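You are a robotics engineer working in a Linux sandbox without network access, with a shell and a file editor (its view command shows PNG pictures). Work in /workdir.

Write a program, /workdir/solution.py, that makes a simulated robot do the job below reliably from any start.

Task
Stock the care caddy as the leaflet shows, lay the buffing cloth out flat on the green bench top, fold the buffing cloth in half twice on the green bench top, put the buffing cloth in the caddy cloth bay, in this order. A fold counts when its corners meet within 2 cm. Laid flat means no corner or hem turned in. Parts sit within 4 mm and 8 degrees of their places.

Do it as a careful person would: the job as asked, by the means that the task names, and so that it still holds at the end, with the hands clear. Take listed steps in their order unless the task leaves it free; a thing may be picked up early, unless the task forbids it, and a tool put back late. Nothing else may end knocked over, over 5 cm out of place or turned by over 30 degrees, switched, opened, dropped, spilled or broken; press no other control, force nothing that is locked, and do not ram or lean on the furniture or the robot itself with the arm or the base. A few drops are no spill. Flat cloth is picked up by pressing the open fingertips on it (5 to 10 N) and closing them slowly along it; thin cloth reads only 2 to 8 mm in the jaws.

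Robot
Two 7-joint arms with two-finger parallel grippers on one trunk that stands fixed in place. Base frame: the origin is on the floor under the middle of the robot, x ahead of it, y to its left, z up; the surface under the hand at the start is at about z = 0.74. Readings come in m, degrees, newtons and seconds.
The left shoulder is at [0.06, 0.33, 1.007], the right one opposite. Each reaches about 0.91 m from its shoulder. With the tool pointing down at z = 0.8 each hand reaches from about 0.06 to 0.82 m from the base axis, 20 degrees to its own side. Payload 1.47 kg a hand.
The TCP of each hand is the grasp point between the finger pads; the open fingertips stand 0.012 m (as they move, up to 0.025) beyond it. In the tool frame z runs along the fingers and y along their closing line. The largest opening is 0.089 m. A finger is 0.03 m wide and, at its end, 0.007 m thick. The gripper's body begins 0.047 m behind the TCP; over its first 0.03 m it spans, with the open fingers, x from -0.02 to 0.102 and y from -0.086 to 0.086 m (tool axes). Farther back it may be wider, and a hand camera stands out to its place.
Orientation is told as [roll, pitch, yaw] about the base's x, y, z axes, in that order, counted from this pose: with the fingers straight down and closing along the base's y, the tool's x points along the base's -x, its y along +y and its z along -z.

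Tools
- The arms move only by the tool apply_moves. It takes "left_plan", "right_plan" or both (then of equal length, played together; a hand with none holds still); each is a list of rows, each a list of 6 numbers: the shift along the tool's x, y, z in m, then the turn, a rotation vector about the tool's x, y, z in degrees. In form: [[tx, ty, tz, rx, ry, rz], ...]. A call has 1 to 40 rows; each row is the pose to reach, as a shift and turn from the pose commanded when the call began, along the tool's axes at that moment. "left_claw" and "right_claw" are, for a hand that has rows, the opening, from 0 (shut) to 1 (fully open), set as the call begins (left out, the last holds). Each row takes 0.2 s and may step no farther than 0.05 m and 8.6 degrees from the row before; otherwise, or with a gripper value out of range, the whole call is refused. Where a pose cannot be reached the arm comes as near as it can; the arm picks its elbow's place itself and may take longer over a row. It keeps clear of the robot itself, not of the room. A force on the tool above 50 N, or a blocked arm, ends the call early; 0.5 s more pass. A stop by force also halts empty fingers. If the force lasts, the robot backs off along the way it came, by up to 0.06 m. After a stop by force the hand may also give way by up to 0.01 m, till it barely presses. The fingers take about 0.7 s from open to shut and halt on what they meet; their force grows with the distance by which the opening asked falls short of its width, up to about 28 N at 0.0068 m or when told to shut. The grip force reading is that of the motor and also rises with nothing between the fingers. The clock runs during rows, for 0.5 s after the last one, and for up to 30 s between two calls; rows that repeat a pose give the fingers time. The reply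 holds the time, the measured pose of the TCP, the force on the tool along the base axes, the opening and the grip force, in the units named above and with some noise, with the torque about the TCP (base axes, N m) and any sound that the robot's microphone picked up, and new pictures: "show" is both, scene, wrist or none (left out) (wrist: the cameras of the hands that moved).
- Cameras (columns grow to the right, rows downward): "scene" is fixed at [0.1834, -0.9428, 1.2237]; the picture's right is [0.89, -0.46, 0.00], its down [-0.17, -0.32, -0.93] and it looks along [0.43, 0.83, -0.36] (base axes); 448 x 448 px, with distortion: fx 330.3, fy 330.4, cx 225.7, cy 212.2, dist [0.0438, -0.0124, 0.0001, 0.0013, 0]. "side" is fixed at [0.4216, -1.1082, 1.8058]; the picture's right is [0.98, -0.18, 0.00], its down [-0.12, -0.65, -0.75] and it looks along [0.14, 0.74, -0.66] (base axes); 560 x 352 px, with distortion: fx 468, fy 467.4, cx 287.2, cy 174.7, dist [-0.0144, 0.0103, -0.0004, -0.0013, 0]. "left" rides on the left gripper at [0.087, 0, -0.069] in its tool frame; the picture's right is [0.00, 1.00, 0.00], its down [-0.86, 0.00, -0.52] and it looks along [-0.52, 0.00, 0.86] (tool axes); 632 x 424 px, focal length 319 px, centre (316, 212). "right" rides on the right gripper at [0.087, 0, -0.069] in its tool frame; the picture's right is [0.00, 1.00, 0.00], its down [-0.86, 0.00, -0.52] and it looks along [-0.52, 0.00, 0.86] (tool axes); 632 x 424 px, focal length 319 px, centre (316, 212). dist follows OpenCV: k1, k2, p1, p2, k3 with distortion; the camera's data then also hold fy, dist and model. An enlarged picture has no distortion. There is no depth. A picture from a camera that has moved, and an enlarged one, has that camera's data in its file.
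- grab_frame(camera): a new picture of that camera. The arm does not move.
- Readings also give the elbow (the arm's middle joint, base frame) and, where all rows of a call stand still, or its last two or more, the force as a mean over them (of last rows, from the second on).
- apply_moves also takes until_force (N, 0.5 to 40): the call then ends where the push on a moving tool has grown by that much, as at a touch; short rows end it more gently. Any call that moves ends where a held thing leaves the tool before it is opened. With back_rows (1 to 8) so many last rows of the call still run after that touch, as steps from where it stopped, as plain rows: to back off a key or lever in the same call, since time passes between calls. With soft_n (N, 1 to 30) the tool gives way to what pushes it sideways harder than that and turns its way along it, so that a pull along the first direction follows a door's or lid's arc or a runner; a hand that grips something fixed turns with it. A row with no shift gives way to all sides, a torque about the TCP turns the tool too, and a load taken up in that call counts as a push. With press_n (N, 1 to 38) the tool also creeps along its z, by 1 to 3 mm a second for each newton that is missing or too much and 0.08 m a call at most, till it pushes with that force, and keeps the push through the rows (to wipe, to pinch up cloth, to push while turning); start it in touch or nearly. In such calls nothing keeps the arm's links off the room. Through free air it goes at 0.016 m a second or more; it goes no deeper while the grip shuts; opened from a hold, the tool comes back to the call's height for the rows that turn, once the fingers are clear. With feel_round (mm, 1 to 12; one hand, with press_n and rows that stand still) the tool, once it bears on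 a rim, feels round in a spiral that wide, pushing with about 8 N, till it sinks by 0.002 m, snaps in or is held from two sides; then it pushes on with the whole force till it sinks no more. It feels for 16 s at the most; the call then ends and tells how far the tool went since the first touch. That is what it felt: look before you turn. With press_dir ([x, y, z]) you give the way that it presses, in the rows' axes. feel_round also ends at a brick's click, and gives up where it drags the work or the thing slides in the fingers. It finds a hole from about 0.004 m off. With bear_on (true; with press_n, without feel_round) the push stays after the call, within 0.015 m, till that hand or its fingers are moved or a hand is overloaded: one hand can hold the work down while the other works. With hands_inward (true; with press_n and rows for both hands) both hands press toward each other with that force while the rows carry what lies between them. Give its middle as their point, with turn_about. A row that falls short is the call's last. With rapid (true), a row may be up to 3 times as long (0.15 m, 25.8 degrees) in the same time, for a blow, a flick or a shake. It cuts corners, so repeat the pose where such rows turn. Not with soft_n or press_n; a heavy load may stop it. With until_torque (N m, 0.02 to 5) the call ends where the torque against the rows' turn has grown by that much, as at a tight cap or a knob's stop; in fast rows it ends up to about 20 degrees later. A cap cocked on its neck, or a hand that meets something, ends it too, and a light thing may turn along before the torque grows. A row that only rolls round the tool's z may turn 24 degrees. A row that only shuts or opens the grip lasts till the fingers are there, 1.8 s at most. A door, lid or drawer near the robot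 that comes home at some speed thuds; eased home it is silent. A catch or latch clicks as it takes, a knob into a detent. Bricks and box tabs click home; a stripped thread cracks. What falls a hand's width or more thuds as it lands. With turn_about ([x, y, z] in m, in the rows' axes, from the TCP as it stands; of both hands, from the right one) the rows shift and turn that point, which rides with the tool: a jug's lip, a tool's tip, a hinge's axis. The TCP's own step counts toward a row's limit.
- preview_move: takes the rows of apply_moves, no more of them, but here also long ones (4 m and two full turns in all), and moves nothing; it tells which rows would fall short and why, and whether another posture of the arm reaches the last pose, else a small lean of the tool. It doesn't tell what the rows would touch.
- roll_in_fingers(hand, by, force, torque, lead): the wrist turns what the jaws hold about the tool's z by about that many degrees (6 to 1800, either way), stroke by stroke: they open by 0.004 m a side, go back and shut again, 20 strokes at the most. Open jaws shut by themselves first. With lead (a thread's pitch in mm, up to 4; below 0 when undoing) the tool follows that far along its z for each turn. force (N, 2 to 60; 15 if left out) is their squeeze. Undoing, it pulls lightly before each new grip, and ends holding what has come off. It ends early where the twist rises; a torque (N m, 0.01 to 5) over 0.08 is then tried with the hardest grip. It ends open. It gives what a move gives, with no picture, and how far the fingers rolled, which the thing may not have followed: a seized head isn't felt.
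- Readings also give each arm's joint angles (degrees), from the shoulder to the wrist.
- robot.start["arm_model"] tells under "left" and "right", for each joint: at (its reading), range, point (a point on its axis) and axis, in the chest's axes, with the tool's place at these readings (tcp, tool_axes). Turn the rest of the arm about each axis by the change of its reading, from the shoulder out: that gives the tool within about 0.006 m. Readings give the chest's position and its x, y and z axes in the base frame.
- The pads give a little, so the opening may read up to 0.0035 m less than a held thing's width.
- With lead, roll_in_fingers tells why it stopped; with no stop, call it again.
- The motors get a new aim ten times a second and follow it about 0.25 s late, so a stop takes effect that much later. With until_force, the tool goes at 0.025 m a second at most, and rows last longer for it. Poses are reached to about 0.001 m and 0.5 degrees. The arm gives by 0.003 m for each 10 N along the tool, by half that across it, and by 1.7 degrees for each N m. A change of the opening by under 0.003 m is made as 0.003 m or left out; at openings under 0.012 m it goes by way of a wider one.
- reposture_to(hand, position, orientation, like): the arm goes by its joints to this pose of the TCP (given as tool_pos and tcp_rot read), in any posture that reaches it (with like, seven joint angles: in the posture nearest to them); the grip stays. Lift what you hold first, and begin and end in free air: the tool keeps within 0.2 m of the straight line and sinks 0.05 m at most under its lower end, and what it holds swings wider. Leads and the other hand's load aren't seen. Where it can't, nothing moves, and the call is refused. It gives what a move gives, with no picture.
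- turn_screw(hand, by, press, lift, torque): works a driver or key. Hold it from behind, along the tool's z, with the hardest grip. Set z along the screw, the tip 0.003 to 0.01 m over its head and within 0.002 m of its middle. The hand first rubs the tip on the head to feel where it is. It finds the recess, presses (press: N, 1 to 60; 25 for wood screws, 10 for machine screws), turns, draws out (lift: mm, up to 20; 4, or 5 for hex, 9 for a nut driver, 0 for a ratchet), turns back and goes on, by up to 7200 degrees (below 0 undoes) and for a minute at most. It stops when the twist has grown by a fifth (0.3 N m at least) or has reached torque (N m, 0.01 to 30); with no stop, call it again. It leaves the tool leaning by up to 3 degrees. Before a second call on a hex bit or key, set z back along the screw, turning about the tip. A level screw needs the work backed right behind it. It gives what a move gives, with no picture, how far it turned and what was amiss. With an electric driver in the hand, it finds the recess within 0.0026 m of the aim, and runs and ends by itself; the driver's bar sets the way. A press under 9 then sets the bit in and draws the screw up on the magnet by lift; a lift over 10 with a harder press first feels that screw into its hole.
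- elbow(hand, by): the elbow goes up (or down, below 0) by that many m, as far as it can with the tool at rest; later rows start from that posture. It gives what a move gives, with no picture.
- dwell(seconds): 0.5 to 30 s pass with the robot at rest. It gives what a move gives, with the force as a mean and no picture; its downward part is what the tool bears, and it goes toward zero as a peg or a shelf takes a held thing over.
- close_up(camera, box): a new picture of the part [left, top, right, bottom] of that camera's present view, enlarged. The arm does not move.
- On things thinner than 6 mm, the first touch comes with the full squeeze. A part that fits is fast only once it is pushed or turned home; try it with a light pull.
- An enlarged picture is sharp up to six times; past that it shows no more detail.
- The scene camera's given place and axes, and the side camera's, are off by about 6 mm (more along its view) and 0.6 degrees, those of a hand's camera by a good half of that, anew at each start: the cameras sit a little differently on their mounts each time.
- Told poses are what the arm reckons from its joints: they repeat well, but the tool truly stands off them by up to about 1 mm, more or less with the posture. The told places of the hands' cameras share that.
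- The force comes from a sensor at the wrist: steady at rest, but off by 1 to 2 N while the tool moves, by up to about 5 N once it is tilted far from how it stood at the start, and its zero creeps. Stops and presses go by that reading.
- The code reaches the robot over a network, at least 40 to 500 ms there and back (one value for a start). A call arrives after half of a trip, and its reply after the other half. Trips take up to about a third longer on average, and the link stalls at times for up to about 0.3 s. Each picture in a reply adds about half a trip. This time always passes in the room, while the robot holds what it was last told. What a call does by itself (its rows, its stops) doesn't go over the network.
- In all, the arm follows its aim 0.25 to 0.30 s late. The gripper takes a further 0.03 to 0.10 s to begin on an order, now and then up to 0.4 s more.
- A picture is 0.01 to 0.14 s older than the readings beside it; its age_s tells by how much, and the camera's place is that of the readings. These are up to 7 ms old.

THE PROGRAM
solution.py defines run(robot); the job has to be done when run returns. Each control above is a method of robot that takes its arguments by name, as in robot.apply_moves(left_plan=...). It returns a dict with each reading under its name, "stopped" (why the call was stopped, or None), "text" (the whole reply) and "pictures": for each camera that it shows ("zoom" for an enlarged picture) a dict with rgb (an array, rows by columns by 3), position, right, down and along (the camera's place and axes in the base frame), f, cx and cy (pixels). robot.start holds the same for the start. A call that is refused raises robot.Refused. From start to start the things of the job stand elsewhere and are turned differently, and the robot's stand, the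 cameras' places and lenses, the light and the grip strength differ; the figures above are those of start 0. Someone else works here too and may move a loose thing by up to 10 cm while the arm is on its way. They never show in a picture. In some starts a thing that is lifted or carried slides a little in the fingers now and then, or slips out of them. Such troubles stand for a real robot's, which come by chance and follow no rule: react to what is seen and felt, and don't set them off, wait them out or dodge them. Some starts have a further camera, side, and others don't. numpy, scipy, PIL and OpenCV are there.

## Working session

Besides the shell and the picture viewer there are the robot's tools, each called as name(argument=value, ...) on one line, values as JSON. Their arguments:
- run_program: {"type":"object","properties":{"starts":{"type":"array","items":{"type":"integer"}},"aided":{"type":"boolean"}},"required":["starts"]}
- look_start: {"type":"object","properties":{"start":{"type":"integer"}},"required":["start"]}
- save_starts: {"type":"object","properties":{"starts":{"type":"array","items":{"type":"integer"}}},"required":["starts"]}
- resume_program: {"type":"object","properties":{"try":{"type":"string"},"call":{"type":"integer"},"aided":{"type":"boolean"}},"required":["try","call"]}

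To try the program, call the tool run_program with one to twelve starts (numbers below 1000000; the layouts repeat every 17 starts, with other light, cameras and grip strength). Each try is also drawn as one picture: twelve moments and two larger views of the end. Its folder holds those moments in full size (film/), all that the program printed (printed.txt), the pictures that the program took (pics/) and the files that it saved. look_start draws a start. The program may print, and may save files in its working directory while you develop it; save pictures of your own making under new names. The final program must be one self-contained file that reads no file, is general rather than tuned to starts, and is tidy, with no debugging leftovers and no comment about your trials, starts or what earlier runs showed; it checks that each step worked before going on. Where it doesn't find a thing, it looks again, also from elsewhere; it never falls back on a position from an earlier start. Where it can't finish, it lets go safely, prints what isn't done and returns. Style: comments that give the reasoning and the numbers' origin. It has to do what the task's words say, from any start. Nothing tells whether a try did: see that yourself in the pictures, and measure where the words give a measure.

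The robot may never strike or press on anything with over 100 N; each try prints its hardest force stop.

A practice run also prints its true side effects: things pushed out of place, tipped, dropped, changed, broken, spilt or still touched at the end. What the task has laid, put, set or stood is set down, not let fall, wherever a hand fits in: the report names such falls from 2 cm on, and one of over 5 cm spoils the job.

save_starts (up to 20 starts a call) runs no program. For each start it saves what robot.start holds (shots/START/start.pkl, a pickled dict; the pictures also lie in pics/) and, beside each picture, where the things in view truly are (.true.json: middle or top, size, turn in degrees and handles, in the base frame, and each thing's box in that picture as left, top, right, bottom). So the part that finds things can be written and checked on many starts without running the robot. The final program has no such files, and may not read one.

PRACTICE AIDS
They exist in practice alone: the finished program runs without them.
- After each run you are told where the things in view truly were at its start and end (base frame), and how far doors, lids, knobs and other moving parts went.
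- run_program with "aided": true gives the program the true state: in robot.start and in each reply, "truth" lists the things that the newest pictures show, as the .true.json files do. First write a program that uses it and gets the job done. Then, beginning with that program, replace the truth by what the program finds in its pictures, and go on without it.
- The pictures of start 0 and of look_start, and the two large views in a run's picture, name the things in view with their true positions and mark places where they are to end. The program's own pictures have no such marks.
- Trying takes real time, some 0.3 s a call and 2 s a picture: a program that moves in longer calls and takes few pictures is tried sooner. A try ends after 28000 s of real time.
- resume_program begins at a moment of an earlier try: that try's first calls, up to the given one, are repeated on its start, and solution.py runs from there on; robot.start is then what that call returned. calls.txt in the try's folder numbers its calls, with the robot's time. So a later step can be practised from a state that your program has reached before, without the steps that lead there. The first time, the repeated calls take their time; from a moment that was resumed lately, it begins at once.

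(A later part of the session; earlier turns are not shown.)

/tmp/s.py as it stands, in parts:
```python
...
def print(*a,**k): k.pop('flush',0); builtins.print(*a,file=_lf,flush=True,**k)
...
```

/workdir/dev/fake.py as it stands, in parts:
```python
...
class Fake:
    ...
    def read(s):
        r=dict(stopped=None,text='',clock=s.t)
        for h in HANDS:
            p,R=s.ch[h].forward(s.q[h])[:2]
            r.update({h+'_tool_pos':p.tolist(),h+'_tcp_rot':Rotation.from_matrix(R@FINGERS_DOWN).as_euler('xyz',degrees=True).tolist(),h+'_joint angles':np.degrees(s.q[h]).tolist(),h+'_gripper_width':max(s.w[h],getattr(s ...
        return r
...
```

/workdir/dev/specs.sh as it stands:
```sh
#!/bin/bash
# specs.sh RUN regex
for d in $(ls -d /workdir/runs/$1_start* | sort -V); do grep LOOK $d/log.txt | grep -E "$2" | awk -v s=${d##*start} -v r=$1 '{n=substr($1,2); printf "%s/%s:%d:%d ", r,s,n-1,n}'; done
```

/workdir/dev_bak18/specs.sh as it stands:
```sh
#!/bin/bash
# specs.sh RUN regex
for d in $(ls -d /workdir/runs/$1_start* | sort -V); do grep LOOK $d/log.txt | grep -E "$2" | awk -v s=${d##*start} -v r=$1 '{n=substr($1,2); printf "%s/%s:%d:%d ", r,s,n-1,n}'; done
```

```bash
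cd /workdir; python3 dev/sum.py 123
```

```text
123_start119 .26 T t .28 J .29 J+ .31 .36 I>c+ .30 .30 T t .28 J+ .45 J+ .86 S .85 I>c+ .87 W2 .92 W2 1.00* S 1.00* fold F1:(2)* S F1:(3)* again F2:(10)* stT away w7.2 B(17)* stT DONE B.24 T t .14 .20 T .20 T t .17 .24 T t .23 .28 T t .35 J .38 J+ .39 J+ .79 rt 2208 1335.8 []
123_start120 .21 T t .12 .21 T t .29 J .28 J+ .60 T t .32 J+ .97 S .97* fold F1:(3)* S F1:(3)* again F2:(13)* stT away w7.9 F2:(31) T t .17 .22 T t .25 .29 T .29 T t .38 J+ .57 T t .33 J+ .58 a<+ .66 .79 I>c+ .67 I>c+ .91 W2++ .99* fold F1:(6)* S F1:(7)* again F2:(46) T t .32 J .31 rt 2149 1382.7 []
123_start122 .23 T t .17 .25 T t .53 J+ .62 J+ .91 W2 .99* fold F1:(3)* S F1:(3)* again F2:(45) T t .23 .28 T t .43 J+ .61 J+ .91 W2 .98* fold F1:(2)* S F1:(2)* again F2:(138) T t .27 J .29 J+ .43 T t .37 J+ .32 J+ .69 I>c+ .82 W2 .86 W2 .98 I>c+ .91 W2 1.00* fold F1:(6)* S F1:(6)* rt 2113 1436.0 []
123_start124 .21 T t .22 .29 T t .29 J+ .29 T t .38 J .39 J .40 J .41 J+ .45 .51 I<+ .46 .52 I>c+ .37 I>c .36 I<+ .37 I<+ .50 .57 I<+ .83 I>c+ .69 I>c+ .81 S .80 W2 .83 W2 .98 W2 .98 S .97 W2 .97 I>c+ .89 W2 1.00* fold F1:(12)* S F1:(12)* again F2:(45)* stF T t .65 .68 I>c+ .64 I>c+ .79 W2 .84 W1+++ .85 W2 .82 S .85 I>c+ .86 rt 2128 1477.2 []
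123_start126 .24 T t .56 J+ .57 I>c+ .77 .80 I>c+ .80 W1 .91 W1 .91 I>c+ .79 W1 .79 W2 .89 S .91 W2 1.00* S .99* fold F0:.99* fold F1:(8)* S F1:(8)* again F2:(16)* stT away w7.1 B(26)* stT DONE B.22 T t .33 J+ .57 T t .35 J+ .52 a>+ .38 .47 T t .32 J .34 J+ .41 J+ .93 S .94 W2 .97 S .99* fold F1:(11)* S F1:(11)* again F2:(19)* stT away w8.0 B(20)* stF T t .50 rt 2156 1532.7 []
123_start128 [_path>.Failed: the guitar polish bottle is not in its pocket] .22 T t .41 J+ .41 J+ .39 T t .35 J+ .30 .46 T t .27 J+ .46 J+ .40 T t .37 J+ .47 J+ .54 T t .57 J+ .38 J .38 J+ .38 rt 2120 1604.8 ['polish', 'oil', 'paste', 'strings', 'eraser', 'brush']
123_start129 .19 T t .12 .24 T t .35 J .36 J+ .33 J+ .36 T t .34 J+ .45 J+ .90 W1 .98 W1 .99* fold F1:(17)* S F1:(16)* again F2:(128) T t .27 J+ .52 I>c+ .86 W2++++ 1.00* S 1.00* fold F1:(14)* S F1:(13)* again F2:(25) T t .37 J+ .36 I>s+ .25 .30 T t .29 J .29 J+ .42 J+ .60 I>+ .54 J+ .80 rt 2188 1519.3 []
123_start131 .19 T t .44 J !!there is no clear way for the right arm. .47 T t .48 J .49 J+ .63 a>+ .51 T .50 T t .40 J+ .48 J+ .84 I>c+ .89 S .88 W1 1.01* fold F1:(15)* S F1:(16)* again F2:(39) T t .39 J+ .40 I<+ .27 I>c+ .28 .35 I>+ .35 J+ .43 T t .32 J .33 J+ .62 I>c+ .72 rt 2126 1387.5 []
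123_start133 .22 T t .28 J .29 J+ .33 .37 T t .34 J+ .35 J+ .65 I>c+ .85 W2++++ .88 W2+++ .96 W1 .97* S 1.00* fold F1:(10)* S F1:(10)* again F2:(21)* stT away w5.6 B(20)* stT DONE B.23 T t .23 .27 T t .24 .28 T t .33 J+ .47 J+ .70 I>s+ .50 I>s+ .37 .42 I>s+ .37 J+ .48 rt 2121 1288.0 []
123_start134 .19 T t .26 J .25 J+ .36 T t .43 J+ .57 J+ .87 W2 .99 S .99* fold F1:(4)* S F1:(4)* again F2:(21) T t .35 J .34 J .35 J+ .35 T t .34 J !!there is no clear way for the right arm. .42 T t .40 J+ .41 .52 a>+ .50 J+ .53 I>c+ .73 .84 I>c+ .87 W2 .91 W1 .90 W2 .97 S .99 W2 .99 W1 .99 I>c+ .86 W2 .99 W1 1.00 rt 2117 1375.0 []
123_start135 .25 T t .28 J .28 J .29 J+ .34 J .35 J+ .50 .54 T t .60 J .61 J+ .51 J+ .79 a>c .78 I>c+ .98 W1 1.01* fold F0:.99* fold F1:(4)* S F1:(4)* again F2:(122)* stT away w8.4 B(41)* stT DONE B.24 T t .16 .22 T t .33 J+ .44 I<+ .53 J+ .99 S .99 W1 1.00 W1 1.00* fold F1:(14)* S F1:(15)* again F2:(26) T t .26 J .24 rt 2140 1429.8 []
123_start138 .23 T t .17 .24 T t .35 J+ .97 S .96 W2 !!there is no clear way for the left and right .96 I>c+ .90 W2 .98* fold F1:(9)* S F1:(9)* again F2:(16)* stT away w6.0 B(32)* stT DONE B.24 T t .27 J+ .30 .33 T t .30 J+ .60 J+ .80 I>c+ .87 S .87 W2 .99* S .99* fold F1:(7)* S F1:(7)* again F2:(70) T t .27 .28 T t .22 .25 T t .35 J+ .34 J+ .58 T t .49 J+ .56 rt 2237 1488.4 []
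```

```bash
cd /workdir && N=280 TOP=1 python3 dev/story.py $(dev/specs.sh 123 'folds=2'); python3 - <<'E'
import glob,re,numpy as np
for d in sorted(glob.glob('runs/123_*')):
    L=open(d+'/log.txt').read().split('\n')
    for i,l in enumerate(L):
        if ' again ' in l:
            j=next((k for k in range(i,len(L)) if 'LOOK' in L[k]),None)
            if j is None: continue
            pre=next(L[k] for k in range(i,0,-1) if 'LOOK' in L[k])
            tent=[x.split()[-1] for x in L[i-3:i] if 'var tent' in x]
            ws=[(x.split()[2][:3]+x.split()[3][0]+re.search(r' w([\d.]+)',x)[1]) for x in L[i:j] if re.search(r' (shut|ridge|tent) [lr]',x)]
            laid=[re.findall(r' w([\d.]+)',x) for x in L[i:j] if ' laid ' in x]
            C=np.array(eval(re.search(r'truth (\[\[.*?\]\])',L[j])[1])); C=C[np.argsort(-C[:,2])]
            print(d[-3:],L[j].split()[0],tent,' '.join(ws),laid,[x[:60] for x in L[i:j] if '!' in x],'=>',L[j].split()[-1],(C-C[0]*(1,1,0)-(0,0,741)).tolist(),re.search(r'sides.*stray \d+',L[j])[0])
E
grep -h "felt" runs/123_*/log.txt | tr '\n' ' '
```

```text
24
119 #397 ['0.048'] ridr36.0 shur6.5 tenr3.6 shul3.6 [['3.2', '3.2']] [] => 10 [[0, 0, 4], [-5, 0, 2], [-5, -2, 0], [5, -1, 0]] sides [154, 149, 146, 145] stray 7
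120 #295 ['0.058'] ridr35.5 shur4.0 tenr4.0 shul3.6 [['3.6', '4.0']] [] => 13 [[0, 0, 5], [-5, 1, 3], [2, -1, 1], [7, -4, 0]] sides [148, 148, 144, 148] stray 3
120 #608 ['0.048'] ridr36.0 shur2.9 tenr2.9 shul3.2 [['2.9', '2.4']] [] => 46 [[0, 0, 5], [-28, 4, 0], [3, 12, 0], [18, 9, 0]] sides [182, 146, 150, 141] stray 9
122 #322 ['0.058'] ridr35.5 shur3.2 tenr3.2 shul3.6 [['3.6', '3.2']] [] => 45 [[0, 0, 1], [-34, -29, 0], [-1, -1, 0], [-23, -26, 0]] sides [172, 175, 139, 136] stray 29
122 #486 ['0.048'] ridr35.5 shur9.1 tenr8.7 shul10.8 shur3.2 [['10.4', '3.2']] [] => 138 [[0, 0, 0], [16, 31, 0], [70, 119, 0], [55, 105, 0]] sides [129, 220, 242, 141] stray 74
124 #636 ['0.058'] ridr36.4 shur6.0 tenr5.3 shul11.6 shur5.3 [['11.6', '4.8']] [] => 45 [[0, 0, 5], [-11, -9, 1], [-18, 28, 0], [-8, -16, 0]] sides [145, 156, 152, 149] stray 9
126 #430 ['0.058'] ridr34.7 shur9.2 tenr8.5 shul4.4 shur3.7 [['3.9', '3.7']] [] => 16 [[0, 0, 16], [-5, -3, 3], [-4, 2, 2], [1, -3, 0]] sides [151, 146, 143, 150] stray 3
126 #746 ['0.058'] ridr35.7 shur3.9 tenr3.9 shul3.2 [['3.2', '3.9']] [] => 19 [[0, 0, 5], [-8, 4, 4], [7, 7, 0], [-9, -3, 0]] sides [148, 145, 144, 153] stray 5
129 #389 ['0.048'] ridr36.7 shur3.6 tenr3.6 shul8.8 [['8.8', '3.2']] [] => 128 [[0, 0, 5], [-59, -52, 0], [-80, -100, 0], [-26, -51, 0]] sides [202, 240, 147, 130] stray 69
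129 #562 ['0.058'] ridr36.0 shur3.6 tenr3.6 shul3.6 [['3.6', '3.6']] [] => 25 [[0, 0, 9], [-4, 2, 7], [-22, 10, 2], [-4, 2, 0]] sides [157, 148, 147, 166] stray 10
131 #431 ['0.058'] ridr35.6 shur3.6 tenr3.6 shul3.3 [['3.3', '3.3']] [] => 39 [[0, 0, 14], [-35, -13, 2], [-5, -1, 1], [-21, -7, 0]] sides [170, 156, 149, 149] stray 12
133 #400 ['0.058'] ridr35.6 shur6.5 tenr6.5 shul4.0 shur5.9 [['4.0', '5.9']] [] => 21 [[0, 0, 10], [-9, -8, 2], [12, -4, 0], [-3, -9, 0]] sides [149, 150, 145, 154] stray 6
134 #318 ['0.048'] ridr35.6 shur10.3 tenr10.3 shul4.0 shur9.2 [['3.5', '3.3']] [] => 21 [[0, 0, 3], [-3, -3, 3], [-1, -5, 0], [-10, 14, 0]] sides [164, 151, 143, 158] stray 18
135 #435 ['0.058'] ridr36.8 shur4.4 tenr4.4 shul3.6 [['3.6', '4.4']] [] => 122 [[0, 0, 5], [-2, 6, 2], [101, -59, 0], [-2, -3, 0]] sides [147, 148, 145, 148] stray 4
135 #696 ['0.048'] ridr35.6 shur12.0 tenr11.6 shul3.6 shur4.0 [['3.6', '4.0']] [] => 26 [[0, 0, 12], [-1, -7, 10], [4, 19, 10], [3, 6, 0]] sides [169, 151, 143, 151] stray 19
138 #300 ['0.058'] ridr36.0 shur3.1 tenr3.1 shul3.6 [['3.6', '3.1']] [] => 16 [[0, 0, 8], [0, 8, 0], [12, -3, 0], [-3, -2, 0]] sides [150, 156, 142, 146] stray 13
138 #568 ['0.058'] ridr35.5 shur10.8 tenr10.3 shul11.5 shur3.6 [['11.5', '3.6']] [] => 70 [[0, 0, 6], [-17, -39, 0], [-54, -34, 0], [3, 6, 0]] sides [153, 156, 144, 198] stray 43
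#406 t=897 felt [37, 30] #304 t=617 felt [33, 27] #645 t=1190 felt [12, 34] #439 t=789 felt [44, 40] #755 t=1426 felt [44, 39] #790 t=1484 felt [20, 37] #409 t=776 felt [29, 32] #444 t=864 felt [33, 40] #309 t=581 felt [28, 25] 
```

View /workdir/v/a.png

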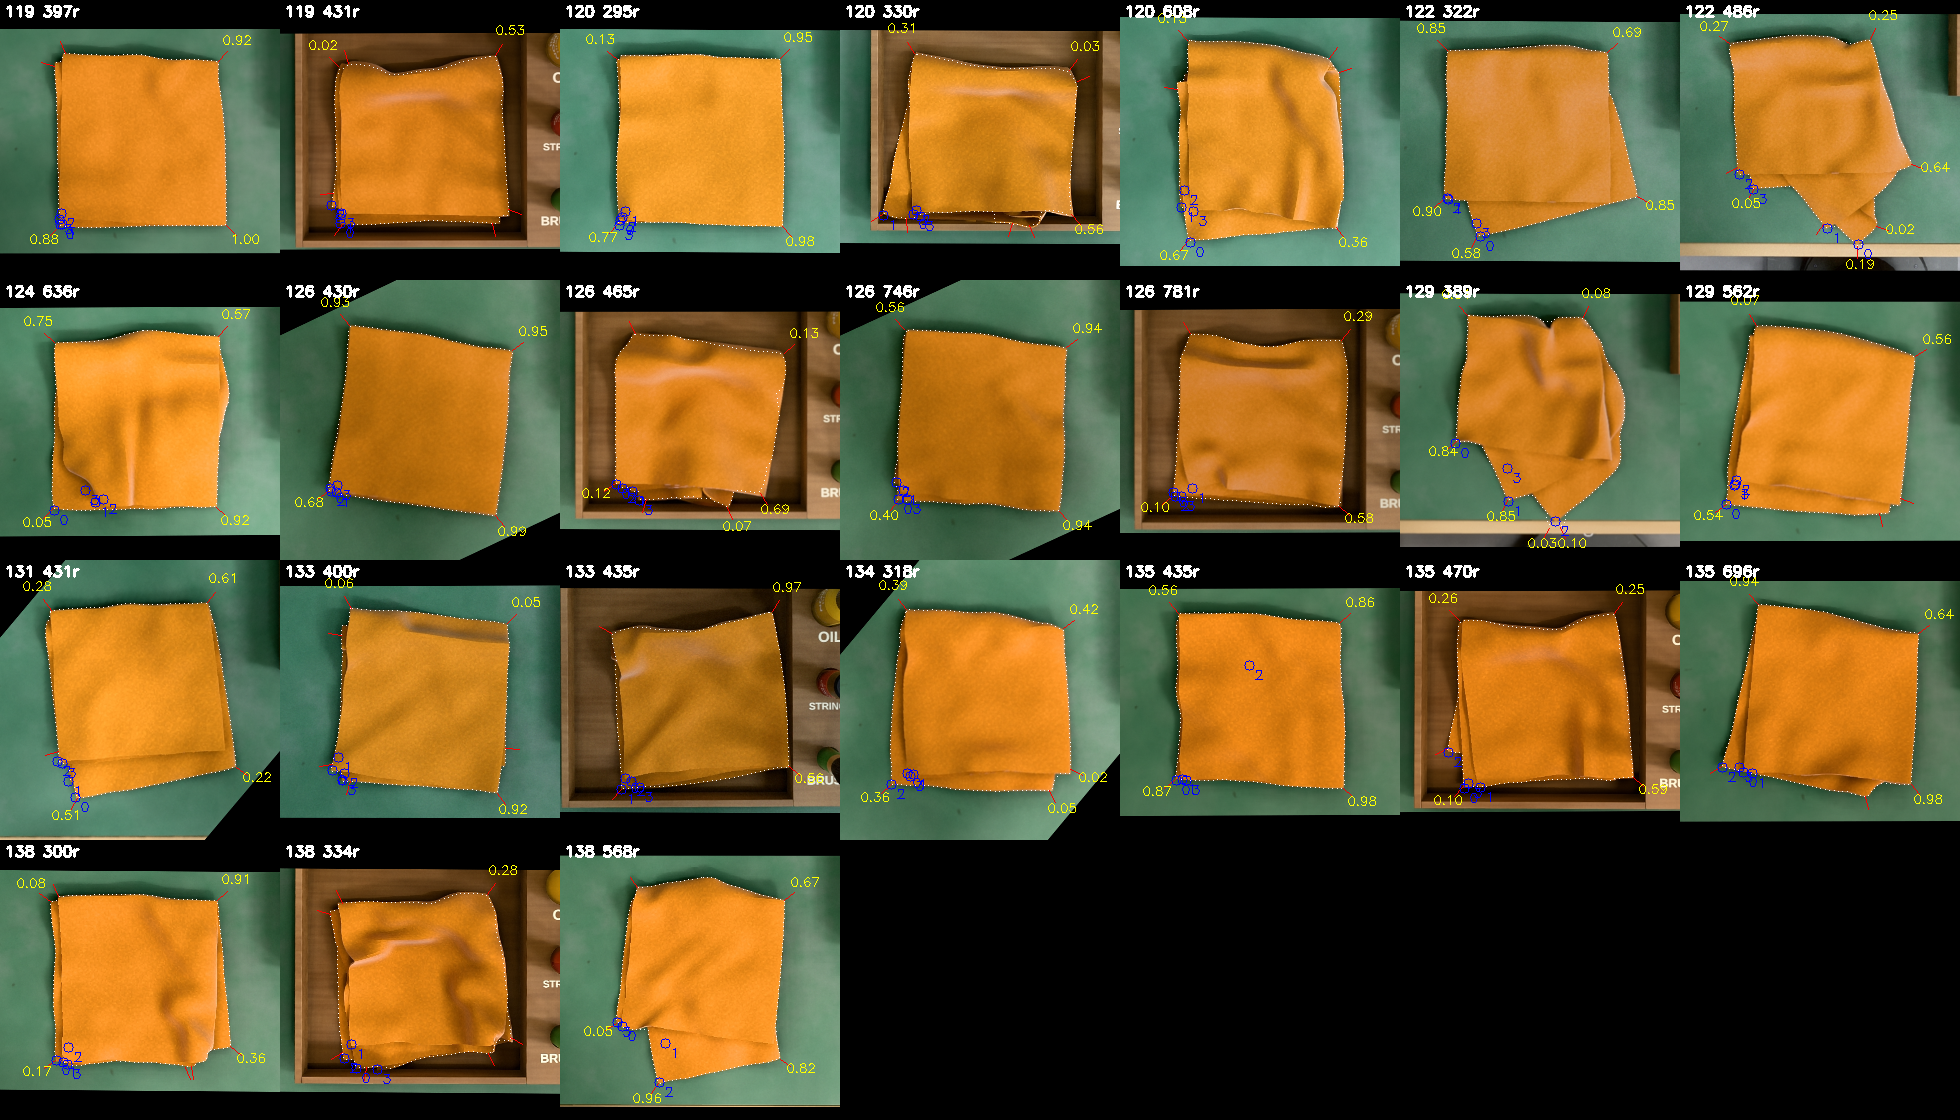

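```bash
cd /workdir; cp -r dev dev_bak19; wc -l dev/[a-h]_*.py; sed -n 1,450p dev/g_cloth.py
```

```text
   445 dev/a_motion.py
   209 dev/b_view.py
   475 dev/c_find.py
   287 dev/d_bench.py
   414 dev/e_stock.py
   183 dev/f_cloth.py
   878 dev/g_cloth.py
    15 dev/h_run.py
  2906 total


# ---------------------------------------------------------------------------
# Handling the cloth
# ---------------------------------------------------------------------------
def fingertips(point, rot):
    """The hand's pose with its nearly shut fingertips at that point. When it leans,
    the tips (0.03 by 0.024 m) come lowest with one corner, so that goes there."""
    low = -np.sign(rot[2, 0]) * rot[:, 0]
    corner = at(min(0.011, 0.065 * abs(low[2])) * low, 0.014 * low[2] - 0.012 * abs(rot[2, 1]))
    return point - tip_length(0.01) * rot[:, 2] - corner, rot


def part_of(paths, first, last):
    return {hand: path[first:last] for hand, path in paths.items()}


class Fingers:
    """Plans and makes the hands' moves with the cloth. A path is a list of poses: above the
    place where the fingers take hold, on that place, and then on to where they let go."""

    BITE = 0.045        # the fingers are set down this far apart: a much shorter span will not buckle
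    PRESS = 7.0         # N, of the 5 to 10 that the task gives
    WIDE, FIRM = 0.061, 13.0        # the same for two layers: they take a longer span, and the lower one more grip
    LIGHT = 2.5         # N: too little to drag the lower of two layers along
    BESIDE = 0.008      # a finger that is to miss the cloth is set down this far from its edge
    BARE = 0.001        # the jaws read more than this on any cloth,
    PLEAT = 0.0018      # more than this on a pleat,
    SINGLE = 0.0037     # and no more than this on a pleat of one layer
    DOUBLE = 0.0028     # and more than this on a pleat of two
    LAYER = 0.0014      # the height of a layer under a fingertip
    # For a scoop of so many layers: the push (N), the most that the hand is tipped (radians), and the
    # range of the jaws' reading. The edge comes up as a pleat or, half as thick, upright.
    SCOOPS = {1: (5, 0.03, 0.0012, 0.0048), 2: (7, 0.12, 0.0023, 0.0068), 4: (6, 0.035, 0.005, 0.02)}
    BENT = np.radians(36)       # an elbow that is bent less leaves the arm no reach in reserve

    def __init__(self, bench):
        self.bench, self.rig = bench, bench.rig
        self.front = bench.caddy.pose[0] - 0.25 if bench.front is None else bench.front
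        self.holding = []       # the hands that have the cloth

    def fingertip(self, hand):
        pos, rot = self.rig.pose(hand)
        return pos + tip_length(0.01) * rot[:, 2]

    def held(self, hands=None):
        return all(self.rig.opening(hand) > self.BARE for hand in hands or self.holding)

    # -- planning -----------------------------------------------------------------------
    def clear(self, pose, opening):
        hand, (pos, rot) = hand_points(opening, 0.02), pose
        # `fingertips` has reckoned with the length of the shut fingers.
        pos = pos + (tip_length(0.01) - tip_length(opening)) * rot[:, 2]
        points = pos + hand @ rot.T
        # The caddy's place is known to some 3 mm; a finger that is lower than its rim keeps twice that from it.
        rim = self.bench.caddy.distance(at((0, 0), Caddy.TOP - 0.008) + points[points[:, 2] < Caddy.TOP - 0.006] * (1, 1, 0))
        return (self.bench.clearance(hand, [(pos + 0.004 * UP, rot)]) > 0.002 and rim.min(initial=1) > 0.006
                and all(block.distance(points).min() > 0.012 for block in self.rig.obstacles))

    def reach(self, hand, point, yaw, opening, partner, least):
        """The pose with the fingertips at the point, leant as little as its reach and the room allow; or None. To press
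        on the cloth both fingertips have to be level, so there it leans only about the closing line. With the other hand close by
        at the heading `partner`, the wrist leans away from it, by `least` degrees at least; and away from the trunk, to spare the elbow."""
        rig, outward = self.rig, at(point - self.rig.chain[hand].shoulder, 0)
        toward = bearing(outward) + 180 * (np.linalg.norm(outward) < 0.45) if partner is None else partner
        tilt = 0 if partner is None else np.radians(np.interp(point[0], (0.2, 0.4), (30, 0))) * abs(heading(partner)[1])
        if point[2] < self.bench.caddy.height(point) + 0.003:
            toward, tilt = yaw + 180 * (abs(wrap(toward - yaw)) > 90), 0
        for lean in range(least, 41, 10):
            pose = fingertips(point, turn(heading(90), tilt) @ attitude(yaw, lean, toward))
            q = rig.chain[hand].posture(*pose, rig.SWIVELS[hand][0])
            if q is None or q[3] < self.BENT or rig.off_the_room(*rig.chain[hand].spheres(q)) < 0.012:
                continue
            if rig.slack({hand: q}, [hand]) > 0.04 and self.clear(pose, opening):
                return pose
        return None

    def route(self, hand, points, yaw, turned=0.0, openings=(BITE, 0.02), partner=None, least=0, turning=(1, 3)):
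        """The path on which a hand comes down on the first point and goes through the others, turning by so many degrees
        between the two poses that `turning` numbers; or None. The openings are those at the first point and at the last."""
        poses = []
        aside = (0, -0.07 * (hand == "right" and "left" in self.holding), 0)     # from under the left forearm
        for i, point in enumerate([at(points[0], HOVER - 0.04) + aside] + points):
            by = np.interp(i, turning, (0, turned))
            opening = openings[0] if i < 2 else openings[1] if i == len(points) else 0.01
            lean = np.broadcast_to(least, len(points) + 1)[i]
            poses.append(self.reach(hand, point, yaw + by, opening, None if partner is None else partner + by, lean))
            if poses[-1] is None or points[0][0] < self.front + 0.005:
                return None
        return poses

    def routes(self, hand, points, closing, *args, **options):
        """The paths for fingers that close along that heading, with the camera on either side; the more upright first."""
        yaws = sorted((closing + 90, closing - 90), key=lambda yaw: abs(wrap(yaw - 205)))
        routes = filter(None, (self.route(hand, points, yaw, *args, **options) for yaw in yaws))
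        return sorted(routes, key=lambda poses: round(poses[1][1][2, 2], 1))

    def plan(self, routes):
        """Of each hand's routes, the first that go together, and the joint angles to begin them with."""
        for order in sorted(itertools.product(*(range(len(r)) for r in routes.values())), key=sum):
            paths = {hand: routes[hand][i] for hand, i in zip(routes, order)}
            joints = self.rig.rehearse(paths)
            if joints is not None:
                return paths, joints
        return None

    def plan_for_one(self, points, *args, **options):
        """A plan for the hand that stays more upright on its way through the points; or None."""
        options = [(round(path[1][1][2, 2] + path[-1][1][2, 2], 2), hand, path) for hand in HANDS[::-1]
                   for path in self.routes(hand, points, *args, **options)]
        for _, hand, path in sorted(options, key=lambda o: o[0]):
            self.bench.park(OTHER[hand])
            plan = self.plan({hand: [path]})
            if plan is not None:
                return plan
        return None

    # -- taking hold ----------------------------------------------------------------------
    def bring(self, paths, joints, bite):
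        """Bring the fingertips, that far open, to 0.02 m above the paths' second poses."""
        bench, rig = self.bench, self.rig
        hands = [hand for hand in HANDS[::-1] if hand in paths]

        def travel(order):
            for hand in order:
                for raised in (0, 0.15, 0):
                    bench.travel(hand, (paths[hand][0][0] + raised * UP, paths[hand][0][1]), grip=bite)
                    if rig.swing_elbow(hand, joints[hand]) and not raised:
                        break

        try:
            travel(hands)
        except Failed:      # the hand that came first is in the other's way
            if self.holding:
                raise
            bench.park("right")
            travel(hands[::-1])
        rig.play(self.above(paths, bite, 0.02), step=0.03)

    @staticmethod
    def above(paths, bite, height):
        return {hand: [(path[1][0] + (height + tip_length(bite) - tip_length(0.01)) * UP, path[1][1])] for hand, path in paths.items()}

    def touch(self, paths, bite, press):
        self.rig.play(self.above(paths, bite, 0.003), step=0.005, until_force=4)
        self.holding = self.holding + list(paths)
        self.rig.grip(list(paths), bite, rows=4, press_n=press)

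    def press_on(self, paths, joints, bite, press):
        """Set the open fingertips on the cloth, at the paths' second poses."""
        self.bring(paths, joints, bite)
        self.touch(paths, bite, press)

    def pinch(self, paths, joints, press, thickest=1.0):
        """Pinch up the cloth from above. False, with the cloth smoothed down again and the hands
        clear, if a hand has nothing, or only the bare hem, which would slip out; or too much."""
        rig, hands = self.rig, list(paths)
        self.press_on(paths, joints, self.BITE, press)
        rig.grip(hands, 0.0, rows=5, press_n=press)
        self.debug("shut", hands)
        empty = [hand for hand in hands if rig.opening(hand) <= self.PLEAT]
        if empty and press == self.LIGHT:
            for opening in (self.BITE, 0.0):
                rig.grip(empty, opening, rows=5, press_n=self.PRESS)
            self.debug("shut", hands)
        if all(self.PLEAT < rig.opening(hand) <= thickest for hand in hands):
            return True
        rig.grip(hands, self.BITE, rows=4, press_n=3)
        self.lift_off(hands)
        return False

    def pinch_double(self, paths, joints, first):
        """Take both layers of the strip by its middle line. The first hand pinches at the fold, which ties the two, pressing hard till
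        they have buckled. Raised a little, the strip stands up as a level ridge, one layer nested in the other. The other hand
        closes on that in the air: on the bench it would draw in more of the upper layer. False, with the hands clear, if it fails."""
        rig, second, still = self.rig, OTHER[first], {first: np.zeros(3)}
        self.bring(paths, joints, self.WIDE)
        rig.grip(second, FULL_OPENING)
        self.touch({first: paths[first]}, self.WIDE, self.FIRM)
        self.slide(still, self.WIDE - np.array([0, 0.005, 0.013, 0.025]), self.FIRM)
        self.debug("ridge", [first])
        self.slide(still, np.linspace(self.WIDE - 0.025, 0.013, 3), 6)
        rig.grip(first, 0.0, rows=5, press_n=6)
        self.debug("shut", [first])
        if rig.opening(first) < self.DOUBLE:
            self.slide(still, np.linspace(0.012, self.WIDE + 0.01, 4), 5)
            self.lift_off()
            return False
        rig.insist({first: paths[first][2:3]}, step=0.015)
        self.debug("tent", [first])
        self.holding = list(HANDS)

        def close_on_ridge(hand, opening, deeper):
            pos, rot = paths[hand][2]
            rig.grip(hand, opening, rows=2)
            rig.insist({hand: [(pos - deeper * UP, rot)]}, step=0.02)
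            self.debug("astride", [hand])
            rig.grip(hand, 0.03, rows=1)
            rig.grip(hand, 0.0, rows=3)
            self.debug("shut", [hand])
            return rig.opening(hand) > self.PLEAT

        # A pleat that props the jaws open is doubled in itself. Let go, it springs into a plain one.
        if any(close_on_ridge(second, FULL_OPENING, deeper) for deeper in (0, 0.01)) and rig.opening(first) > self.variant("propped", 0.005):
            close_on_ridge(first, 0.05, 0.005)
        return True

    def slide(self, stays, openings, press, rotation=None):
        """Go from the first of these openings through the others, pressing on the cloth. Of each hand, the
        finger on the side `stays` remains where it is. `rotation` gives the hand's axes at each opening."""
        rig = self.rig
        for before, opening in zip(openings, openings[1:]):
            paths = {}
            for hand, stay in stays.items():
                pos, rot = rig.pose(hand)
                side, after = np.sign(rot[:, 1] @ stay) / 2, rot if rotation is None else rotation(hand, opening)
                finger = pos + rot @ (0, side * before, tip_length(before))
                paths[hand] = [(finger - after @ (0, side * opening, tip_length(opening)), after)]
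            rig.play(paths, step=0.011, grip=opening, hold=1, anyway=True, press_n=press)

    def scoop_point(self, edge, inward, taken):
        return at(edge + (taken - self.BESIDE) / 2 * inward, BENCH)

    def scoop(self, plan, inwards, taken, layers):
        """Pinch up all the layers at an edge; from above, a pinch gets the top one alone. One finger holds them down, and
        the other, set on the bench beside the edge, pushes them up into a pleat. False, with the hands clear, if that fails."""
        rig, bite, (paths, joints), hands = self.rig, taken + self.BESIDE, plan, list(inwards)
        press, steepest, thinnest, thickest = self.SCOOPS[layers]

        def tipped(hand, opening):
            """So that the outer finger stays on the bench, lower than the inner one by the layers' height."""
            angle = min(layers * self.LAYER / (opening + 0.007), steepest)
            return turn(np.cross(inwards[hand], UP), angle) @ paths[hand][1][1]

        down = {hand: [path[0], (path[1][0] + tip_length(bite) * (path[1][1] - tipped(hand, bite))[:, 2], tipped(hand, bite))]
                for hand, path in paths.items()}
        self.press_on(down, joints, bite, press)
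        self.slide(inwards, np.linspace(bite, 0, int(bite / 0.01) + 2), press, tipped)
        rig.grip(hands, 0, rows=4, press_n=press)
        self.debug("scoop", hands)
        # The hem may butt on the outer finger and prop the jaws open. Met aslant, it folds.
        for hand, twist in itertools.product(hands, (20, -20)):
            if rig.opening(hand) > thickest:
                rig.grip(hand, 0.02, rows=3, press_n=2)
                rot = turn(UP, np.radians(twist)) @ tipped(hand, 0.02)
                rig.go(hand, self.fingertip(hand) - tip_length(0.01) * rot[:, 2], rot, anyway=True)
                rig.grip(hand, 0, rows=5, press_n=press)
                self.debug("scoop", [hand])
        if all(thinnest < rig.opening(hand) <= thickest for hand in hands):
            return True
        self.undo(inwards, taken)
        return False

    def undo(self, inwards, taken):
        """Open from a scoop as it was shut, which spreads the pleat out again."""
        self.slide(inwards, np.linspace(0.012, taken + self.BESIDE + 0.01, 4), 3)
        self.lift_off()

    def feel(self, plan):
        """The heights of the shut fingertips pressed on each place of the path. Each layer under them adds to it."""
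        rig, ((hand, path),), heights = self.rig, plan[0].items(), []
        self.press_on(*plan, bite=0.0, press=5)
        for pos, rot in path[1:]:
            if heights:
                rig.insist({hand: [(rig.pose(hand)[0] + 0.03 * UP, rot), (pos + 0.03 * UP, rot), (pos + 0.012 * UP, rot)]}, step=0.03)
                rig.go(hand, pos, rot, step=0.005, until_force=4, anyway=True)
            rig.grip(hand, 0.0, rows=5, press_n=5)
            heights.append(rig.pose(hand)[0][2] - pos[2])
        self.lift_off()
        return heights

    # -- carrying and letting go ----------------------------------------------------------
    def carry(self, paths, step=0.02):
        """Move the hands that hold the cloth. Where it slips from one, they go on all the same:
        every path ends with the cloth on the bench, well back from the edge."""
        for _ in range(3):
            if not self.rig.prepare(paths):
                raise Failed("the arms have no clear way with the cloth")
            stopped = self.rig.play(paths, step=step)["stopped"]
            self.debug("carried", list(paths))
            if not stopped:
                return
            if self.held():
                break
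            paths = part_of(paths, -2, None)
        raise Failed("an arm was stopped with the cloth")

    def unroll(self, paths, pat=False):
        """Open a little, and go on to the paths' last poses: the finger that trails pushes the pleat over."""
        hands = list(paths)
        self.debug("laid", hands)
        self.rig.grip(hands, 0.02, rows=2)
        self.rig.insist(part_of(paths, -1, None), step=0.01)
        if pat:
            self.rig.grip(hands, 0.02, rows=6, press_n=self.PRESS)
        self.lift_off(hands)

    def lift_off(self, hands=None):
        rig, hands = self.rig, hands or self.holding
        self.holding = [hand for hand in self.holding if hand not in hands]
        paths = {}
        for hand in hands:
            # A wrist at full stretch cannot rise; leaning the fingers outward brings it nearer.
            pos, rot = rig.pose(hand)
            lean = np.clip(np.radians(55) - rig.joints()[hand][3], 0, 0.2)
            paths[hand] = [(pos + 0.05 * UP, turn(unit(np.cross(pos - rig.chain[hand].shoulder, UP)), lean) @ rot)]
        rig.insist(paths, step=0.02)

    def set_down(self):
        """Lower what the hands still hold onto the bench, and let it go."""
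        rig = self.rig
        for hand in self.holding:
            pos, rot = rig.pose(hand)
            path = {hand: [fingertips(at((max(pos[0], self.front + 0.1), pos[1]), self.bench.caddy.height(pos) + 0.02), rot)]}
            if path[hand][0][0][2] < pos[2] and rig.prepare(path):
                rig.play(path, step=0.02, until_force=8)
        if self.holding:
            rig.grip(self.holding, self.BITE, rows=2)
            self.lift_off()


class Cloth(Fingers):
    """Lays the cloth flat, folds it and puts it away, with a look at it between any two moves.

    A pinch leaves a pleat in the jaws. So a hem is always carried over the rest of the cloth, which then trails
    behind the hands, and they go on when they have opened: the pleat unrolls forward, and no hem stays turned in."""

    HANGING = SIDE - Fingers.BITE               # from a pinch at a hem, so much hangs; the rest is in the jaws
    DRAWN = SIDE * np.sqrt(2) - Fingers.BITE    # and so much from a pinch at a corner

    def __init__(self, bench):
        super().__init__(bench)
        # The cloth's place is on the green top between the caddy and the wall, with room for a finger
        # all round. `near` is the x of its near hem, where the elbows still bend well, and `right` the y of its right one.
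        self.near = max(self.front + 0.033, 0.29)
        self.right = 0.05 + max(bench.caddy.point((s * Caddy.HALF[0], Caddy.HALF[1]), 0)[1] for s in (1, -1))
        self.middle = np.array([self.near + SIDE / 2, self.right + SIDE / 2, BENCH])
        # Drawn up over the bench's edge, 0.02 m in front of the green top, a hanging hem is combed
        # straight. The hands lower it at this x, as far out as the robot's own stand leaves room.
        self.edge = max(self.front - 0.055, 0.19)
        self.aside = max(self.right - 0.13, 0)      # close to its shoulder, the left arm is cramped any farther left
        self.spot = self.middle + (0.06, 0.03, 0)      # where to look for it first
        self.spent = []         # since it was last moved: points by which it could not be taken,
        self.wiped = []         # where it was wiped (from its middle) with its area before that,
        self.shifts = 0         # how often it has been slid along,
        self.misses = 0         # and how often a scoop has been tried at it
        self.known = []         # where its own corners are known to lie
        self.cornered = []      # the hands that hold it by one of its own corners, the surest last
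        self.joins = 0          # how often a hand has reached for it since both were free
        self.way = heading(0)   # the way along which it was last trailed
        self.rest = None        # the path on which a hand that has kept its hold would have let go
        self.opened = False     # whether it lay mostly open already before it was last laid
        self.folds = None       # how often it has been folded since it lay flat; None if it is in disorder
        self.spines = []        # the ways that its folds face

    def moved(self, spot):
        self.spot, self.rest = spot, None
        self.spent, self.wiped, self.known, self.shifts, self.misses = [], [], [], 0, 0

    # -- seeing -------------------------------------------------------------------
    def viewpoint(self, hand, spot):
        """A pose of that hand whose camera has the spot half a metre below it and 8 degrees
        above its axis, which is the middle of what the fingers leave free; or None."""
        own = -1 if hand == "left" else 1
        options = itertools.product((0, 0.08, 0.16, 0.24), (20, 30, 40, 10), (0.52, 0.45), 180 + own * np.array([0, 25, 50]))
        options = sorted(options, key=lambda o: np.hypot(o[0], 0.008 * (o[1] - 24)) - o[2])
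        # The robot itself keeps a hand's camera farther from the other forearm than the model does.
        for room, (aside, lean, height, yaw) in itertools.product((0.09, 0.05) if self.holding else (0.05,), options):
            rot = attitude(yaw, lean, yaw + 180)
            eye = at(spot, BENCH + height) + height * np.tan(np.radians(lean - 23)) * heading(yaw) + aside * heading(yaw + 90 * own)
            pose = eye - rot @ CAMERA_AT, rot
            joints = next(self.rig.postures({hand: pose}, choices=1, room=room), None)
            if joints is not None and joints[hand][3] > self.BENT:
                return pose
        return None

    def hover(self, spot):
        """Bring a free hand's camera over the spot; the right one's is the better known. Gives that hand."""
        for hand in HANDS[::-1]:
            if hand not in self.holding:
                if not self.holding:
                    self.bench.park(OTHER[hand])
                pose = self.viewpoint(hand, spot)
                if pose is not None:
                    self.bench.travel(hand, pose, grip=FULL_OPENING, hold=1)
                    return hand
        raise Failed("no hand can get its camera over the cloth")

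    def outline(self, hand, view, z):
        rig, other = self.rig, OTHER[hand]
        pos, rot = rig.pose(other)
        arm = [pos + box_points(box, 0.05) @ rot.T for box in hand_boxes(rig.opening(other))]
        arm += [centre + radius * np.vstack([np.eye(3), -np.eye(3)]) * 1.3
                for centre, radius in zip(*rig.chain[other].spheres(rig.joints()[other])) if radius]
        mask = view.without(arm, base=self.bench.mask(view))
        pixels = Outline.paint(view, mask, view.without([self.bench.caddy.corners()], base=np.ones_like(mask)) == 0)
        return None if pixels is None else Outline(view, pixels, mask, z)

    def look(self):
        """The cloth's outline, from above and enlarged."""
        rig = self.rig
        for spot in (self.spot, self.middle, self.middle + (0.1, 0.15, 0), self.middle + (0, -0.25, 0)):
            for last in (False, False, True):
                z = self.bench.caddy.height(spot) + (0.002, 0.004, 0.008)[self.folds or 0]      # the height of its edges
                hand = self.hover(spot)
                view = hand_view(rig, hand)
                outline = self.outline(hand, view, z)
                if outline is None:
                    break
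                if outline.whole or last or self.holding or np.linalg.norm((outline.middle - spot)[:2]) < 0.02:
                    self.spot = outline.middle
                    rows, columns = np.nonzero(outline.pixels)
                    box = np.clip([columns.min() - 14, rows.min() - 14, columns.max() + 14, rows.max() + 14],
                                  0, view.rgb.shape[1::-1] * 2)
                    view = hand_view(rig, hand, rig.call("close_up", camera=hand, box=box.tolist()))
                    return self.outline(hand, view, z) or outline
                spot = outline.middle
        raise Failed("the cloth is not to be seen")

    def neat(self, outline, folds):
        """Whether this is the outline of the cloth lying flat (0), or in half once or twice. A hem
        turned in makes a side short. Corners 0.02 m apart make a side of the fold 0.01 m long."""
        corners, stray = outline.quadrangle()
        sides = np.linalg.norm(corners - np.roll(corners, 1, 0), axis=1)
        sizes = SIDE * np.array([(1, 1, 1, 1), (1, 0.5, 1, 0.5), (0.5, 0.5, 0.5, 0.5)][folds])
        off = min(np.abs(sides - np.roll(sizes, shift)).max() for shift in (0, 1))
        skew = abs(np.linalg.norm(corners[0] - corners[2]) - np.linalg.norm(corners[1] - corners[3]))
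        if folds == 2 and self.in_bay(outline):     # the bite at its fold leaves a hump, which draws that side in
            return outline.whole and 0.1 < sides.min() and sides.max() < SIDE / 2 + 0.016 and stray < 0.025
        return outline.whole and stray < (0.011, 0.016, 0.016)[folds] and off < (0.01, 0.014, 0.014)[folds] and skew < 0.02

    def loose_corners(self, outline):
        """The corners of the folded cloth's outline at which its own corners lie: those away from the folds."""
        corners = outline.quadrangle()[0]
        return corners[np.argsort(corners @ sum(self.spines[:self.folds]))[:3 - self.folds]]

    def stacked(self, outline):
        """Whether all four layers reach into the loose corner, which no picture from above can
        tell. The fingertips are pressed on its last 0.014 m either way, and then farther in."""
        corners, (corner,) = outline.quadrangle()[0], self.loose_corners(outline)
        sides = sorted(corners - corner, key=np.linalg.norm)[1:3]
        for along, across in sorted(itertools.permutations(map(unit, sides)), key=lambda ways: abs(ways[0][0])):
            point = at(corner + 0.007 * along - 0.001 * across, self.bench.caddy.height(outline.centre))
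            plan = self.plan_for_one([point, point + 0.045 * along + 0.055 * across], bearing(along), openings=(0.0, 0.0))
            if plan is not None:
                edge, within = self.feel(plan)
                self.debug("felt", [], (edge * 10, within * 10))
                return edge > within - 0.7 * self.LAYER
        return True
```

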